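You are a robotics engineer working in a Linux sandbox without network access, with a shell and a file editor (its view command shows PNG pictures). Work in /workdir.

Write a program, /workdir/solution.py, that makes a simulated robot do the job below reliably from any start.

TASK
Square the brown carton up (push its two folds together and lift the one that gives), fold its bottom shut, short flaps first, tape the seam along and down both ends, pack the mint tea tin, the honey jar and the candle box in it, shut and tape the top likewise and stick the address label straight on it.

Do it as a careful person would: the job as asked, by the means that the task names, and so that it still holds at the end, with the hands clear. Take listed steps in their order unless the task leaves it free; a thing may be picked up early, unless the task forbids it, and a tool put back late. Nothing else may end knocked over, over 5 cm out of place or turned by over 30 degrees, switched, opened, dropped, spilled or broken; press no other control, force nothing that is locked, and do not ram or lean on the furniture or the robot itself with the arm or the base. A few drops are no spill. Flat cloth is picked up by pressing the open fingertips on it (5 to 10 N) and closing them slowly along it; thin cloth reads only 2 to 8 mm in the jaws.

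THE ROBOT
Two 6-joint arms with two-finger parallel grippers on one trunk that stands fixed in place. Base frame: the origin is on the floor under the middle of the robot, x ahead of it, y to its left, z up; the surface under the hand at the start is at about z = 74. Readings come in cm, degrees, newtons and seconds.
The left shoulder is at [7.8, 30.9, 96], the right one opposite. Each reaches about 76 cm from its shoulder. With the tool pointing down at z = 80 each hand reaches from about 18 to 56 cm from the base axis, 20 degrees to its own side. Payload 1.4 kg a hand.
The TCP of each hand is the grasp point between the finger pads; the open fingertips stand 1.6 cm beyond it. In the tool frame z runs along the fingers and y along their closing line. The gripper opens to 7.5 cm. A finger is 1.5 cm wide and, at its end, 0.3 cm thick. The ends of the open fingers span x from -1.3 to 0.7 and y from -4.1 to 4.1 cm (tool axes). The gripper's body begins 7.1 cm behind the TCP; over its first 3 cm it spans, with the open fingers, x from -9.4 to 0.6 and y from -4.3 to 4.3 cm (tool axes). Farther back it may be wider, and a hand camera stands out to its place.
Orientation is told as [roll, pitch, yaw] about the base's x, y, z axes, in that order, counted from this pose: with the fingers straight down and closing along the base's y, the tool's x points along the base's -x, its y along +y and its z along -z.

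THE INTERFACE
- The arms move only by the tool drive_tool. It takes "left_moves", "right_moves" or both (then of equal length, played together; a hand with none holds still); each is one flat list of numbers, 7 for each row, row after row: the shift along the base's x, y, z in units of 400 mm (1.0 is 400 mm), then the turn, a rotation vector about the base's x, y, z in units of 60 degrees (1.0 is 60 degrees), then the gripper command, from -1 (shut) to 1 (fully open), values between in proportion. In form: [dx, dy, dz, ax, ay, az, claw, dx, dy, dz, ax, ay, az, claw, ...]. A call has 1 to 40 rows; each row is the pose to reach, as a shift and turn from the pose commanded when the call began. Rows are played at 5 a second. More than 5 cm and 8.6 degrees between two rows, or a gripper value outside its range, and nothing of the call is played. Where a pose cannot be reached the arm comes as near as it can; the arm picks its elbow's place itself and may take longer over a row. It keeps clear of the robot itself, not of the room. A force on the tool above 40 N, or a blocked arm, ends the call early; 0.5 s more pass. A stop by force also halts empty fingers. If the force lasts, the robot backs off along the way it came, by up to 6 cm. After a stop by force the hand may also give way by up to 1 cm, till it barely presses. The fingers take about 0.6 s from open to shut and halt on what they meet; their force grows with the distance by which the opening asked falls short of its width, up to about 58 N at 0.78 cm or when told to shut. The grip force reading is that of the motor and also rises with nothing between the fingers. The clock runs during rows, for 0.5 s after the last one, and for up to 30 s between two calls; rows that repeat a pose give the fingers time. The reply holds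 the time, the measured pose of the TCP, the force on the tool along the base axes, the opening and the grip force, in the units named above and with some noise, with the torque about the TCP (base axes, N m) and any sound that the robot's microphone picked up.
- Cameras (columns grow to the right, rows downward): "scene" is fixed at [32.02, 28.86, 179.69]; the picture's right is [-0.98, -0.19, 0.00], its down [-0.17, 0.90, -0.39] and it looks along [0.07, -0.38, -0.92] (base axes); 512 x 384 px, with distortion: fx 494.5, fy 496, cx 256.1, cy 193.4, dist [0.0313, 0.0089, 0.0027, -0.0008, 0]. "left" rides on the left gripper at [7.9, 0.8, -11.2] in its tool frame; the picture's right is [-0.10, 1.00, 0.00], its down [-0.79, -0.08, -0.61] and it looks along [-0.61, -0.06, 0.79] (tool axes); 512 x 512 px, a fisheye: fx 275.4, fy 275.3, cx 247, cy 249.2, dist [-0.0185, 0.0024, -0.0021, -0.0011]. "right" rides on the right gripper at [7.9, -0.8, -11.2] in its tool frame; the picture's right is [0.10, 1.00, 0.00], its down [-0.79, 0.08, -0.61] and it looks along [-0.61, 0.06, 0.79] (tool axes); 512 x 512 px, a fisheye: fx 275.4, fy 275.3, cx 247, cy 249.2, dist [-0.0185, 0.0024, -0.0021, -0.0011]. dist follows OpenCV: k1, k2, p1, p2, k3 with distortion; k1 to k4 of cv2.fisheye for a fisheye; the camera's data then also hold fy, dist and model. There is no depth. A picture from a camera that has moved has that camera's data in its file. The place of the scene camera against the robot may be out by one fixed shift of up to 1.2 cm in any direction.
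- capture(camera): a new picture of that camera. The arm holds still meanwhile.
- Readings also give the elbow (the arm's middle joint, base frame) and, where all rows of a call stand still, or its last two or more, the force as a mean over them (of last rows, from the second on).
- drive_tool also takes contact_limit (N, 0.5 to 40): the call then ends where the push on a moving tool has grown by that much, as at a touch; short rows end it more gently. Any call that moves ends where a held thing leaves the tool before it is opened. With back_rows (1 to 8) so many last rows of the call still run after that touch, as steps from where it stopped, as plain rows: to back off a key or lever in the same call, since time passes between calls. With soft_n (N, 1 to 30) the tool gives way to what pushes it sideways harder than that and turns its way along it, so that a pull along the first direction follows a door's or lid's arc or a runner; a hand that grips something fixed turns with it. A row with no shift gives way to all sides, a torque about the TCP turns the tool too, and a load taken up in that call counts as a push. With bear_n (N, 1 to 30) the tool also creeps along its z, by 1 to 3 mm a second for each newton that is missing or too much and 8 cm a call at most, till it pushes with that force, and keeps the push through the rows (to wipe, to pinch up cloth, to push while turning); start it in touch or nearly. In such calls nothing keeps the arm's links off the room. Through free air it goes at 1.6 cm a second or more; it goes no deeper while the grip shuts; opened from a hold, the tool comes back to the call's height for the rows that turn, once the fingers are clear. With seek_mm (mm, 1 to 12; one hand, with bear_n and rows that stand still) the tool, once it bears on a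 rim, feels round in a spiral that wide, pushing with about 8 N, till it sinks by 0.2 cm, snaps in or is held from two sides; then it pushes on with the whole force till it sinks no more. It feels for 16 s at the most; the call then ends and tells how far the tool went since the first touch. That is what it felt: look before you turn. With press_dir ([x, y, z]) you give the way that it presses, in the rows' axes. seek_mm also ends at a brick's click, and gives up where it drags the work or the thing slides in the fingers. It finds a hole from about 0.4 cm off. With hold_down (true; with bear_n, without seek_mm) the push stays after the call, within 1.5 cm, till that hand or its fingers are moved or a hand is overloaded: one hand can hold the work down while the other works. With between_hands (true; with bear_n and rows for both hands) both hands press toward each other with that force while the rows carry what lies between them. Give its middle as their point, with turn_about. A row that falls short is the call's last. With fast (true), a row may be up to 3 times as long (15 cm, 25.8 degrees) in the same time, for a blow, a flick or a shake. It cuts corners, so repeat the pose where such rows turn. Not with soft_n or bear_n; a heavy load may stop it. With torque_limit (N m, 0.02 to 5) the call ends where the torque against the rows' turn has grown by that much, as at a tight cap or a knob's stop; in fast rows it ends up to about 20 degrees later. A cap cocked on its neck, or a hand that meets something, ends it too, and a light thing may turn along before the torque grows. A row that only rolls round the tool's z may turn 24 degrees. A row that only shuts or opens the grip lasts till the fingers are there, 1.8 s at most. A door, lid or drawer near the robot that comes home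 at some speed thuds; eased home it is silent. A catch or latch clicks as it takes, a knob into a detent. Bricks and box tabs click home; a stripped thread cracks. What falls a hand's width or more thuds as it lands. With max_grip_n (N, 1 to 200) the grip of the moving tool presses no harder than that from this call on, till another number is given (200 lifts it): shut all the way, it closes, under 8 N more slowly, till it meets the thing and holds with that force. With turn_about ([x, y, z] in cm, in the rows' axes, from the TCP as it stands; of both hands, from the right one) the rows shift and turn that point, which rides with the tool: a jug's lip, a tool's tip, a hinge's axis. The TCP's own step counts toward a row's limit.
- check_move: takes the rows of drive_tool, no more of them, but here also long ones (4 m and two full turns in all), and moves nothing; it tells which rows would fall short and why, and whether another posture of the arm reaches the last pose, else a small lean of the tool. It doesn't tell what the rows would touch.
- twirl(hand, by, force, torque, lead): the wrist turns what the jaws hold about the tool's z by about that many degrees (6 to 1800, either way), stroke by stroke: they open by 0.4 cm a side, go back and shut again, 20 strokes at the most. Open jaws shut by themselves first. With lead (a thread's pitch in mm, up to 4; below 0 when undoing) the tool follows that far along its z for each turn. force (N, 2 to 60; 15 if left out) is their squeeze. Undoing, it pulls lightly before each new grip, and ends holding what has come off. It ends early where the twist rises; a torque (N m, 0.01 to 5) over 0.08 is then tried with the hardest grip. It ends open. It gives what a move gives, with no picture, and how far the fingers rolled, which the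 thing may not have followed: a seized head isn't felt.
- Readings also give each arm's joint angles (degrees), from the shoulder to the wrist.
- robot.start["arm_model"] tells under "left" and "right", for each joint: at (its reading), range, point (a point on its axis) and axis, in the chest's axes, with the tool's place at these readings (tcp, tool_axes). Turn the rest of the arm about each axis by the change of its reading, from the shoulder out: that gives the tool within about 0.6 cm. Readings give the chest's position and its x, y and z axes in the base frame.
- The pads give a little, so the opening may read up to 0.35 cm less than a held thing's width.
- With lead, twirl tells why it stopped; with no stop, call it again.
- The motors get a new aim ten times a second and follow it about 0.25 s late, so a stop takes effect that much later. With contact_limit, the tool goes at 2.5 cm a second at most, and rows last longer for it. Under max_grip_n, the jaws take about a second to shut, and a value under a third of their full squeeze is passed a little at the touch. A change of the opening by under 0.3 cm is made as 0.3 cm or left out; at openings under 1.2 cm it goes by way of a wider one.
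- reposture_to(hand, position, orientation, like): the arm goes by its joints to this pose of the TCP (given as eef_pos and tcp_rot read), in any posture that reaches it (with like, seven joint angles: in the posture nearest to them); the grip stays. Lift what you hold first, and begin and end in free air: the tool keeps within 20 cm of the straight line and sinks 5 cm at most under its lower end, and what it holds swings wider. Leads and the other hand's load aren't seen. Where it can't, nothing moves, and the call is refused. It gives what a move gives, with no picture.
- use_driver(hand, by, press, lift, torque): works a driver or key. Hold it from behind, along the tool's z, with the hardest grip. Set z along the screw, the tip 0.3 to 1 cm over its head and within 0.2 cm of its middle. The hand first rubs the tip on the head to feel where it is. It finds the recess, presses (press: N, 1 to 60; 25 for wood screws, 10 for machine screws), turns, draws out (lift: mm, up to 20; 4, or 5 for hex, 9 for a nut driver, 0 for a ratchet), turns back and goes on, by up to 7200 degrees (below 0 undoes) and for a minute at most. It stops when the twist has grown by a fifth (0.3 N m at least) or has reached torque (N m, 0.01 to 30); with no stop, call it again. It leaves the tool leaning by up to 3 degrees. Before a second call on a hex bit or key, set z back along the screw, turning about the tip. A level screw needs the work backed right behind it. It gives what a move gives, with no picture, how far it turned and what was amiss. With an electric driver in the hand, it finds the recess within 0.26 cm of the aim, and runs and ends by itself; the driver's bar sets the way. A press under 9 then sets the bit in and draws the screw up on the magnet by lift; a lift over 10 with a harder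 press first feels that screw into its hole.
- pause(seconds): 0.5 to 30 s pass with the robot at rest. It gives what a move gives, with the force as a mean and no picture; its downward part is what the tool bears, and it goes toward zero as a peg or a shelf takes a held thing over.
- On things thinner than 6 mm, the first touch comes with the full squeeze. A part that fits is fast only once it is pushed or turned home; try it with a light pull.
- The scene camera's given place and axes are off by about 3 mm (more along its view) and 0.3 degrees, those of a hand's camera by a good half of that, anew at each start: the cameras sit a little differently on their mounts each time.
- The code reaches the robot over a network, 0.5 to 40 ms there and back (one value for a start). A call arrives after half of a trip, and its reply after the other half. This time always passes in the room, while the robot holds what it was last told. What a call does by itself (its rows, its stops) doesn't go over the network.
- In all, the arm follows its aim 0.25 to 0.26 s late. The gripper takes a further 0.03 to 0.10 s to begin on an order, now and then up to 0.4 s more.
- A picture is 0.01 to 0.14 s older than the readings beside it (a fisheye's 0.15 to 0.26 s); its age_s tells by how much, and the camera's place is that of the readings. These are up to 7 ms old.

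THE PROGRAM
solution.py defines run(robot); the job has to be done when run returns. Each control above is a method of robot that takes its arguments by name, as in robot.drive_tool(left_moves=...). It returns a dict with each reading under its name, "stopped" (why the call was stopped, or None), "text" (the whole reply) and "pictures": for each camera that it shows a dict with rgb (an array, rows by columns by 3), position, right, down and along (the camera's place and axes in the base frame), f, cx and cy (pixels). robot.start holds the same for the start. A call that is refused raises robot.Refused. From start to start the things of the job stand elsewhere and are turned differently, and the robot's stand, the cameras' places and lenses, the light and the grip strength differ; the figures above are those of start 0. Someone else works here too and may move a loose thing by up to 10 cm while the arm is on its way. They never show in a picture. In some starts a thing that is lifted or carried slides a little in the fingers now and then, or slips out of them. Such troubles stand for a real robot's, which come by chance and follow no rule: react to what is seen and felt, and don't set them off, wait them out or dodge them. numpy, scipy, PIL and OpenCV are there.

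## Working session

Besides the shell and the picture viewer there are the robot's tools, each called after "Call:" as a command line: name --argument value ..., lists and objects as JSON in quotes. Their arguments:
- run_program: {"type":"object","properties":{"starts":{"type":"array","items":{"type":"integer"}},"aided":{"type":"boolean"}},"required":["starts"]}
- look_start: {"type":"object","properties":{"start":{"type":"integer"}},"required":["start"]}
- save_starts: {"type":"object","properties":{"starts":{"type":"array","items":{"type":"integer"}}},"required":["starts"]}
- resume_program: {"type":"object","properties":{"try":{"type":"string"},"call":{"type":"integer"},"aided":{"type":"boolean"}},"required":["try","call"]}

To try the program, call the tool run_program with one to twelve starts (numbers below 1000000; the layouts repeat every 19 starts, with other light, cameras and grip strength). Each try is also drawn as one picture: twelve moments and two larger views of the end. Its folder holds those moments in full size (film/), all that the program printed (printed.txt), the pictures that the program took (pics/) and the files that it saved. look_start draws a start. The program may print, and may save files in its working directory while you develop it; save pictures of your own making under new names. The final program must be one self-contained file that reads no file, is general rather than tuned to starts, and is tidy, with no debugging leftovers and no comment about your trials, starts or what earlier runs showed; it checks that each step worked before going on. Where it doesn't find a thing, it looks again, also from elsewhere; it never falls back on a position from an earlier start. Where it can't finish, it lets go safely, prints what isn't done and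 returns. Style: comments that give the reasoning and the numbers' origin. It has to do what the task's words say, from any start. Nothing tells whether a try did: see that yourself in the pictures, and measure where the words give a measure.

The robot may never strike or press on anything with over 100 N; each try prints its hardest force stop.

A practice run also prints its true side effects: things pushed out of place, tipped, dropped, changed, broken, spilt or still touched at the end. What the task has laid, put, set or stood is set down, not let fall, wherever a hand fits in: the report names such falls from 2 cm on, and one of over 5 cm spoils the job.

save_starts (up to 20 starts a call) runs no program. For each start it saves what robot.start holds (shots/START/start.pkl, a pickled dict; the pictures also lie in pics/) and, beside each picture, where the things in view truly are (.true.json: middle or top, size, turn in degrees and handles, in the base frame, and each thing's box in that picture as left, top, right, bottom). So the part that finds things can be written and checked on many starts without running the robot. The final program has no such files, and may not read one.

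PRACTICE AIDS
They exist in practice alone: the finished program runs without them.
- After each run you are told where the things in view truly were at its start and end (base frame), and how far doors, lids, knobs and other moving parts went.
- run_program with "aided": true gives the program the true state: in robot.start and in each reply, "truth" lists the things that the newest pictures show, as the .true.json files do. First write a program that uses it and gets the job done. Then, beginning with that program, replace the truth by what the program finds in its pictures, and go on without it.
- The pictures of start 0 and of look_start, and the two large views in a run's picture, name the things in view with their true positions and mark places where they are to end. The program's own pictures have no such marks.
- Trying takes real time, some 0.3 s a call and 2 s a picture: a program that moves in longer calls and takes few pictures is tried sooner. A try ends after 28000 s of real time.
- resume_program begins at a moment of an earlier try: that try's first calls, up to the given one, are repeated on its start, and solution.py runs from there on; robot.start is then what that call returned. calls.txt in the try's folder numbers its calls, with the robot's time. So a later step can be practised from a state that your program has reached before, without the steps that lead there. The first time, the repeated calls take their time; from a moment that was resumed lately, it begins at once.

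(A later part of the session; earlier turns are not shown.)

```bash
cd /workdir && cat src/kin.py src/cam.py src/bot.py
```

```text
import math
import numpy as np
from scipy.spatial.transform import Rotation as Rot

R_DOWN = np.diag([-1.0, 1.0, -1.0])
def V(*a): return np.array(a, float)
def rpy(r, p, y):
    return Rot.from_euler('xyz', [r, p, y], degrees=True).as_matrix() @ R_DOWN
def to_rpy(R):
    return Rot.from_matrix(R @ R_DOWN.T).as_euler('xyz', degrees=True)
def unit(v):
    v = np.asarray(v, float); return v / np.linalg.norm(v)
def rot(axis, deg):
    x, y, z = unit(axis); a = math.radians(deg); c, s = math.cos(a), math.sin(a); C = 1 - c
    return np.array([[c + x*x*C, x*y*C - z*s, x*z*C + y*s], [y*x*C + z*s, c + y*y*C, y*z*C - x*s], [z*x*C - y*s, z*y*C + x*s, c + z*z*C]])
def rotvec(R): return Rot.from_matrix(R).as_rotvec(degrees=True)
def from_rotvec(w): return Rot.from_rotvec(w, degrees=True).as_matrix()
def frame(z, x):
    z = unit(z); x = np.asarray(x, float); x = unit(x - z * (x @ z))
    return np.column_stack([x, np.cross(z, x), z])
X, Y, Z = np.eye(3)
SIDE = {'left': 1, 'right': -1}
L1, L2, BEND, L3 = 26.4, 25.22, 13.76, 7.41
WRIST = V(-4.395, 0, -16.6)
QMIN = V(-148, -88, 2, -88, 2, -118); QMAX = V(173, 118, 175, 88, 178, 118)

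def turns(axis, a):
    """Rotation matrices about one of the base axes (0, 1, 2) for an array of angles in radians."""
    R = np.zeros(np.shape(a) + (3, 3)); i, j = (axis + 1) % 3, (axis + 2) % 3
    R[..., axis, axis] = 1; R[..., i, i] = R[..., j, j] = np.cos(a); R[..., j, i] = np.sin(a); R[..., i, j] = -np.sin(a)
    return R

def fk(h, q, full=False):
    s = SIDE[h]; q = np.radians(q)
    A = turns(2, -s * q[..., 0]); e, n = A[..., 0], A[..., 1]
    d = lambda a: e * np.sin(a)[..., None] + Z * np.cos(a)[..., None]
    base = V(6, 30 * s, 96) + 0 * e; p2 = base + 2 * e
    p3 = p2 + L1 * d(q[..., 1]); p4 = p3 + L2 * d(q[..., 1] + q[..., 2] - math.radians(BEND))
    a = q[..., 1:4].sum(-1); w = p4 + L3 * d(a)
    B = A @ turns(1, a)
    R = B @ turns(0, -s * (q[..., 4] - np.pi / 2)) @ turns(2, -s * q[..., 5])
    p = w - R @ WRIST
    if full:
        return p, R, [base, p2, p3, p4, w, w], [-s * Z, n, n, n, -s * B[..., 0], -s * R[..., 2]]
    return p, R

def ik(h, p, R):
    """joint angles and the margin to the nearest limit (negative: out of reach)"""
    s = SIDE[h]; dot = lambda u, v: (u * v).sum(-1)
    b = p + R @ WRIST - V(6, 30 * s, 96)
    az = np.arctan2(b[..., 1], b[..., 0]); A = turns(2, az); e, n = A[..., 0], A[..., 1]
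    z = R[..., 2]; a = (np.arctan2(dot(z, e), z[..., 2]) + 0.5) % (2 * np.pi) - 0.5
    q5 = np.pi / 2 + s * np.arcsin(np.clip(dot(z, n), -1, 1))
    a5 = (A @ turns(1, a))[..., 0]
    q6 = s * np.arctan2(dot(a5, R[..., 1]), dot(a5, R[..., 0]))
    r = np.hypot(b[..., 0], b[..., 1]) - 2 - L3 * np.sin(a); hh = b[..., 2] - L3 * np.cos(a)
    D = np.hypot(r, hh); el = np.arccos(np.clip((D * D - L1 * L1 - L2 * L2) / (2 * L1 * L2), -1, 1))
    q2 = np.arctan2(r, hh) - np.arctan2(L2 * np.sin(el), L1 + L2 * np.cos(el)); q3 = el + math.radians(BEND)
    q = np.degrees(np.stack([-s * az, q2, q3, a - q2 - q3, q5, q6], -1))
    return q, np.minimum(np.minimum(q - QMIN, QMAX - q).min(-1), (L1 + L2 - 0.6 - D) * 5)

def jac(h, q):
    p, R, pts, ax = fk(h, q, True)
    return np.array([np.r_[np.cross(a, p - c), a] for c, a in zip(pts, ax)]).T

def grav(h, q):
    p, R, pts, ax = fk(h, q, True)
    e = np.cross(ax[1], Z)
    ms = [(1.2, (pts[1] + pts[2]) / 2), (1.0, (pts[2] + pts[3]) / 2), (0.45, pts[3]), (0.35, pts[4]), (0.75, pts[4] + R @ V(0.5, 0, 6))]
    return sum(m * 0.098 * ((c - pts[1]) @ e) for m, c in ms)

def weight(h, q):
    p, R, pts, ax = fk(h, q, True)
    ms = [(1.2, (pts[1] + pts[2]) / 2), (1.0, (pts[2] + pts[3]) / 2), (0.45, pts[3]), (0.35, pts[4]), (0.75, pts[4] + R @ V(0.5, 0, 6))]
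    return V(*[sum(0.098 * m * (ax[j][0] * (pts[j] - c)[1] + ax[j][1] * (c - pts[j])[0]) for m, c in ms[max(j - 1, 0):]) for j in range(6)])
import numpy as np, cv2, json
from kin import *
class Cam:
    def __init__(s, d):
        s.rgb = d.get('rgb'); s.p = np.array(d['position'], float)
        R = np.column_stack([d['right'], d['down'], d['along']]); u, _, vt = np.linalg.svd(R); s.R = u @ vt
        s.f = V(d['f'], d.get('fy', d['f'])); s.c = V(d['cx'], d['cy']); s.k = np.array(d.get('dist', [0] * 5), float); s.fish = d.get('model') == 'fisheye'
    def project(s, P):
        c = (np.asarray(P, float) - s.p) @ s.R; k = s.k
        if s.fish:
            r = np.hypot(c[..., 0], c[..., 1]) + 1e-12; t = np.arctan2(r, c[..., 2]); t2 = t * t
            d = t * (1 + t2 * (k[0] + t2 * (k[1] + t2 * (k[2] + t2 * k[3]))))
            return c[..., :2] * (d / r)[..., None] * s.f + s.c
        x, y = c[..., 0] / c[..., 2], c[..., 1] / c[..., 2]; r2 = x * x + y * y
        g = 1 + r2 * (k[0] + r2 * (k[1] + r2 * k[4]))
        return np.stack([x * g + 2 * k[2] * x * y + k[3] * (r2 + 2 * x * x), y * g + k[2] * (r2 + 2 * y * y) + 2 * k[3] * x * y], -1) * s.f + s.c
    def rays(s, uv):
        m = (np.asarray(uv, float) - s.c) / s.f; k = s.k
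        if s.fish:
            d = np.hypot(m[..., 0], m[..., 1]) + 1e-12; t = d.copy()
            for _ in range(8):
                t2 = t * t; t = d / (1 + t2 * (k[0] + t2 * (k[1] + t2 * (k[2] + t2 * k[3]))))
            c = np.concatenate([m * (np.sin(t) / d)[..., None], np.cos(t)[..., None]], -1)
        else:
            x, y = m[..., 0].copy(), m[..., 1].copy()
            for _ in range(8):
                r2 = x * x + y * y; g = 1 + r2 * (k[0] + r2 * (k[1] + r2 * k[4]))
                x, y = (m[..., 0] - 2 * k[2] * x * y - k[3] * (r2 + 2 * x * x)) / g, (m[..., 1] - k[2] * (r2 + 2 * y * y) - 2 * k[3] * x * y) / g
            c = np.stack([x, y, np.ones_like(x)], -1); c /= np.linalg.norm(c, axis=-1, keepdims=True)
        return c @ s.R.T
    def on_plane(s, uv, z):
        d = s.rays(uv); return s.p + d * ((z - s.p[2]) / d[..., 2])[..., None]
    def sample(s, P, img=None):
        uv = s.project(P).astype(np.float32)
        return cv2.remap(s.rgb if img is None else img, uv[..., 0], uv[..., 1], cv2.INTER_CUBIC)
def load(path):
    d = json.load(open(path[:-4] + '.json')); d['rgb'] = cv2.imread(path)[..., ::-1].copy(); return Cam(d)
def topview(c, x0, x1, y0, y1, z, res, grid=5):
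    xs = np.arange(x1, x0, -res); ys = np.arange(y1, y0, -res)
    P = np.stack(np.broadcast_arrays(xs[:, None], ys[None, :], z), -1); im = c.sample(P).copy()
    if grid:
        for x in np.arange(np.ceil(x0 / grid) * grid, x1, grid):
            r = int(round((x1 - x) / res)); im[min(r,len(xs)-1), ::3] = (0, 255, 255); cv2.putText(im, f'{x:g}', (0, r), 0, 0.4, (0, 255, 0))
        for y in np.arange(np.ceil(y0 / grid) * grid, y1, grid):
            r = int(round((y1 - y) / res)); im[::3, min(r,len(ys)-1)] = (0, 255, 255); cv2.putText(im, f'{y:g}', (r, 10), 0, 0.4, (0, 255, 0))
    return im
import math, pickle, time
import numpy as np
from kin import *
from cam import Cam
np.set_printoptions(precision=2, suppress=True, linewidth=200)
HANDS = ('left', 'right')
KP = V(80, 80, 80, 10, 10, 10)
class Unreachable(Exception): pass
class Stopped(Exception): pass

class Arm:
    def __init__(s, h, reply):
        s.h = h; s.off = np.zeros(6); s.t = np.zeros(3); s.bias = V(0, 0, -0.2, 0, 0, 0)
        s.read(reply); s.sync(); s.g = s.gap; s.load = None
    def read(s, r):
        s.rp, s.rR = V(*r[s.h + '_eef_pos']), rpy(*r[s.h + '_tcp_rot'])
        s.q = (ik(s.h, s.rp, s.rR)[0] + np.delete(r[s.h + '_joint angles'], 2)) / 2
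        s.gap, s.squeeze, s.force = r[s.h + '_finger_gap'], r[s.h + '_grasp_force'], V(*r[s.h + '_force'])
    def sync(s):
        s.cmd = (s.rp, s.rR); s.aim = s.q.copy(); s.dirs = np.zeros(6)
    def pose_of(s, q):
        p, R = fk(s.h, q + s.off); return p + s.t, R
    def solve(s, p, R):
        q, m = ik(s.h, p - s.t, R); q = q - s.off
        return q, np.minimum(m + 20, s.margin(q))
    def margin(s, q):
        return np.minimum(np.minimum(q + np.minimum(s.off, 0) - QMIN, QMAX - q - np.maximum(s.off, 0)).min(-1) - 1.5, q[..., 2] + min(0, s.off[2]) - 34)
    @property
    def pose(s): return s.pose_of(s.q)
    @property
    def goal(s): return s.pose_of(s.aim)
    def give(s, q, F):
        J = jac(s.h, q + s.off); J[:3] /= 100
        return np.degrees(J.T @ np.r_[F, np.zeros(6 - len(F))] / KP)
    def carry(s, q):
        if getattr(s, 'load', None) is None: return 0
        w, c = s.load
        return s.give(q, np.r_[Z * w, np.cross(s.pose_of(q)[1] @ c / 100, Z * w)])
    def friction(s, q): return V(0.3, 0.25, 0.3, 0.5, 0.58, 0.55) + V(0, 0.11, 0.11, 0.4, 1.2, 0) * abs(weight(s.h, q))

def interp(a, b, step=3.0, rstep=6.0, n=None):
    (p0, R0), (p1, R1) = a, b
    w = rotvec(R1 @ R0.T)
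    n = n or max(1, math.ceil(max(np.linalg.norm(p1 - p0) / step, np.linalg.norm(w) / rstep)))
    return [(p0 + (p1 - p0) * i / n, from_rotvec(w * i / n) @ R0) for i in range(1, n + 1)]

class Bot:
    def __init__(s, robot):
        s.r = robot; s.last = robot.start; s.n = 0; s.log = []; s.pics = []
        s.arm = {h: Arm(h, robot.start) for h in HANDS}
        s.truth = {t['name']: t for t in robot.start.get('truth', [])}
    def __getstate__(s):
        d = dict(s.__dict__); d['r'] = None; d['log'] = []; d['pics'] = []; d['last'] = {k: v for k, v in s.last.items() if k != 'pictures'}; return d
    def capture(s, cam):
        r = s.r.capture(camera=cam); s.n += 1
        s.truth = {t['name'].replace('brown carton ', ''): t for t in r.get('truth', [])}
        c = Cam(r['pictures'][cam])
        if cam in HANDS:
            a = s.arm[cam]; p, R = a.pose
            c.mount = (a.rR.T @ (c.p - a.rp), a.rR.T @ c.R); c.q = a.q.copy(); c.gap = a.gap
            c.p, c.R = p + R @ c.mount[0], R @ c.mount[1]
        c.name = cam; c.n = s.n; c.truth = s.truth; c.hands = {h: (s.arm[h].pose, s.arm[h].gap, s.arm[h].q + s.arm[h].off) for h in HANDS}
        s.pics.append(c)
        return c
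    def play(s, rows, tag='', **kw):
        """rows: {hand: [(q, gap)]} in reading joint angles"""
        n = max(len(v) for v in rows.values()); cmds = {}
        for h, v in rows.items():
            a = s.arm[h]; v = v + v[-1:] * (n - len(v)); out = []; prev = a.aim; dirs = a.dirs.copy()
            for q, g, F in v:
                d = q - prev
                dirs = np.clip(dirs + d / 0.1, -1, 1)
                lead = dirs * a.friction(q) + a.bias + (0 if F is None else a.give(q, F)) + a.carry(q) + getattr(a, 'trim', 0)
                out.append((fk(h, np.clip(q + lead, QMIN + 0.3, QMAX - 0.3)), g, q, dirs)); prev = q
            cmds[h] = out
        # split steps that the friction lead made too long
        seq = []; prev = {h: s.arm[h].cmd for h in rows}
        for i in range(n):
            k = max(len(interp(prev[h], cmds[h][i][0], 4.9, 8.4)) for h in rows)
            sub = {h: interp(prev[h], cmds[h][i][0], n=k) for h in rows}
            seq += [{h: (sub[h][j],) + cmds[h][i][1:] for h in rows} for j in range(k)]
            prev = {h: cmds[h][i][0] for h in rows}
        for i in range(0, len(seq), 40):
            part = seq[i:i + 40]; args = {}
            for h in rows:
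                p0, R0 = s.arm[h].cmd
                args[h + '_moves'] = [float(x) for r in part for x in np.r_[(r[h][0][0] - p0) / 40, rotvec(r[h][0][1] @ R0.T) / 60, np.clip(r[h][1] / 3.75 - 1, -1, 1)]]
            s.last = s.r.drive_tool(**args, **kw); s.n += 1
            s.truth = {t['name'].replace('brown carton ', ''): t for t in s.last.get('truth', [])}
            for h in HANDS: s.arm[h].read(s.last)
            for h in rows:
                a = s.arm[h]; a.cmd, a.g, a.aim, a.dirs = part[-1][h]
                (p, R), (pg, Rg) = a.pose, a.goal
                s.log.append((h, a.q.copy(), ik(h, *a.cmd)[0], a.force, V(*s.last[h + '_torque'])))
                f = lambda v, d=1: ' '.join(f'{x:.{d}f}' for x in v)
                print(f"[{s.n}] {tag} {h[0]} {f(pg)} e {f(p - pg)} r {f(rotvec(R @ Rg.T), 0)} F {f(a.force, 0)}" + (f" gap {a.gap}" if abs(a.gap - a.g) > 0.15 else ''))
            extra = [l for l in s.last['text'].split('\n') if not l.startswith(('clock', 'left_', 'right_', 'chest', 'left joints', 'right joints'))]
            if extra or s.last['stopped']: print('   !!', s.last['stopped'], extra)
            if s.last['stopped'] or any('out of reach' in l for l in extra):
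                for h in rows: s.arm[h].sync()
                raise Stopped(s.last['stopped'] or 'out of reach')
    def stroke(s, rows, follow, chunk=3, gain=0.8, **kw):
        n = max(len(v) for v in rows.values()); rows = {h: v + v[-1:] * (n - len(v)) for h, v in rows.items()}
        for i in range(0, n, chunk):
            s.play({h: v[i:i + chunk] for h, v in rows.items()}, **kw)
            for h in follow:
                a = s.arm[h]; a.trim = getattr(a, 'trim', 0) + gain * (a.aim - a.q)
                J = jac(h, a.q + a.off)[:3] / 100; print('     trim', np.linalg.lstsq(J.T / KP[:, None] ** 0.5, np.radians(a.trim) * KP ** 0.5, rcond=None)[0].round(1))
            s.angles()
    def rows(s, h, poses, g=None, F=None):
        a = s.arm[h]; out = []
        for i, (p, R) in enumerate(poses):
            q, m = a.solve(p, R)
            if m < 0: raise Unreachable(f'{h} cannot reach {p} {to_rpy(R)} q={q}')
            out.append((q, a.g if g is None else g, F))
        return out
    def through(s, h, poses, g=None, step=3.0, rstep=6.0, start=None, F=None):
        prev = start or s.arm[h].goal; out = []
        for p in poses: out += interp(prev, p, step, rstep); prev = p
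        return s.rows(h, out, g, F)
    def swing(s, h, p, R, g=None):
        a = s.arm[h]; q1 = s.rows(h, [(V(*p), R)])[0][0]; q0 = a.aim
        ps = [fk(h, q0 + (q1 - q0) * t) for t in np.linspace(0, 1, 11)]
        n = max(len(interp(u, v, 0.4, 0.75)) for u, v in zip(ps, ps[1:]))
        return [(q0 + (q1 - q0) * i / n, a.g if g is None else g, None) for i in range(1, n + 1)]
    def go(s, h, p=None, R=None, g=None, step=3.0, rstep=6.0, hold=0, **kw):
        p0, R0 = s.arm[h].goal
        v = s.through(h, [(p0 if p is None else V(*p), R0 if R is None else R)], g, step, rstep)
        s.play({h: v + v[-1:] * hold}, **kw)
    def jgo(s, h, p, R, g=None, hold=0, **kw):
        v = s.swing(h, p, R, g); s.play({h: v + v[-1:] * hold}, **kw)
    def angles(s):
        sh = lambda k: ''.join(w[0].upper() if w == 'back' else w[0] for w in k.split()[:2])
        T = s.truth; out = [f"{sh(k)}={t['now']:.0f}" for k, t in sorted(T.items(), key=lambda k: k[0].split()[1:]) if 'now' in t and 'flap' in k and abs(t['now']) > 1.5]
        for k in ('left wall', 'right wall', 'back wall'):
            if k in T: s.th = T[k]['now'] if k[0] != 'b' else 180 - T[k]['now']; out.append(f'th={s.th:.0f}'); break
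        if 'brown carton' in T: t = T['brown carton']; out += [t['centre'], t['yaw'], t['tilt']]
        print('    ', *out)
    def mark(s, name, **extra):
        pickle.dump((s, extra), open(f'state_{name}.pkl', 'wb')); print('MARK', name, 'call', s.n)
    def save(s): s.mark('end'); pickle.dump(s.pics, open('pics.pkl', 'wb')); pickle.dump(s.log, open('log.pkl', 'wb'))
def resume(robot, run, name):
    b, extra = pickle.load(open(f'/workdir/runs/{run}/state_{name}.pkl', 'rb')); b.r = robot
    return b, extra
def dev18(b):
    b.arm['right'].off = V(0.13, -1.08, 0.48, 10.61, -2.74, -1.46); b.arm['right'].t = V(3.95, -0.9, -1.1)
    b.arm['left'].off = V(0.09, -0.03, 1.58, 1.1, 1.2, -3.2); b.arm['left'].t = V(0.77, -0.74, 0.46)
def tip(p, R, off=(-0.3, 0, 1.6)): return V(*p) - R @ V(*off), R
ROLLER = V(14.15, -5.05, 0)
def gun_pose(P, s, el, hp=V(-5.5, -1.7, -0.6)):
    hd = math.cos(math.radians(el)) * s + math.sin(math.radians(el)) * Z
    u = -hd; w = np.cross(Z, s); G = np.column_stack([u, np.cross(w, u), w])
    return P + G @ (hp - ROLLER), G @ R_DOWN @ rot(Z, 180)
def look_pose(b, h, eye, target, rolls=range(0, 360, 15), down=12):
    Rc = np.column_stack([[-0.1 * SIDE[h], 1, 0], [-0.79, -0.08 * SIDE[h], -0.61], [-0.61, -0.06 * SIDE[h], 0.79]]); u, _, vt = np.linalg.svd(Rc); Rc = u @ vt
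    Rc = Rc @ rot(X, down)
    best = (-1e9,)
    for r in rolls:
        R = frame(V(*target) - V(*eye), Z + 0.01 * X) @ rot(Z, r) @ Rc.T; p = V(*eye) - R @ V(7.9, 0.8 * SIDE[h], -11.2)
        m = b.arm[h].solve(p, R)[1]
        low = min((p + R @ c)[2] for c in (V(0, 0, 2), V(-9.5, 5, -4.3), V(-9.5, -5, -4.3)))
        if low > 81 and m > best[0]: best = (m, p, R)
    return best[1:]
```

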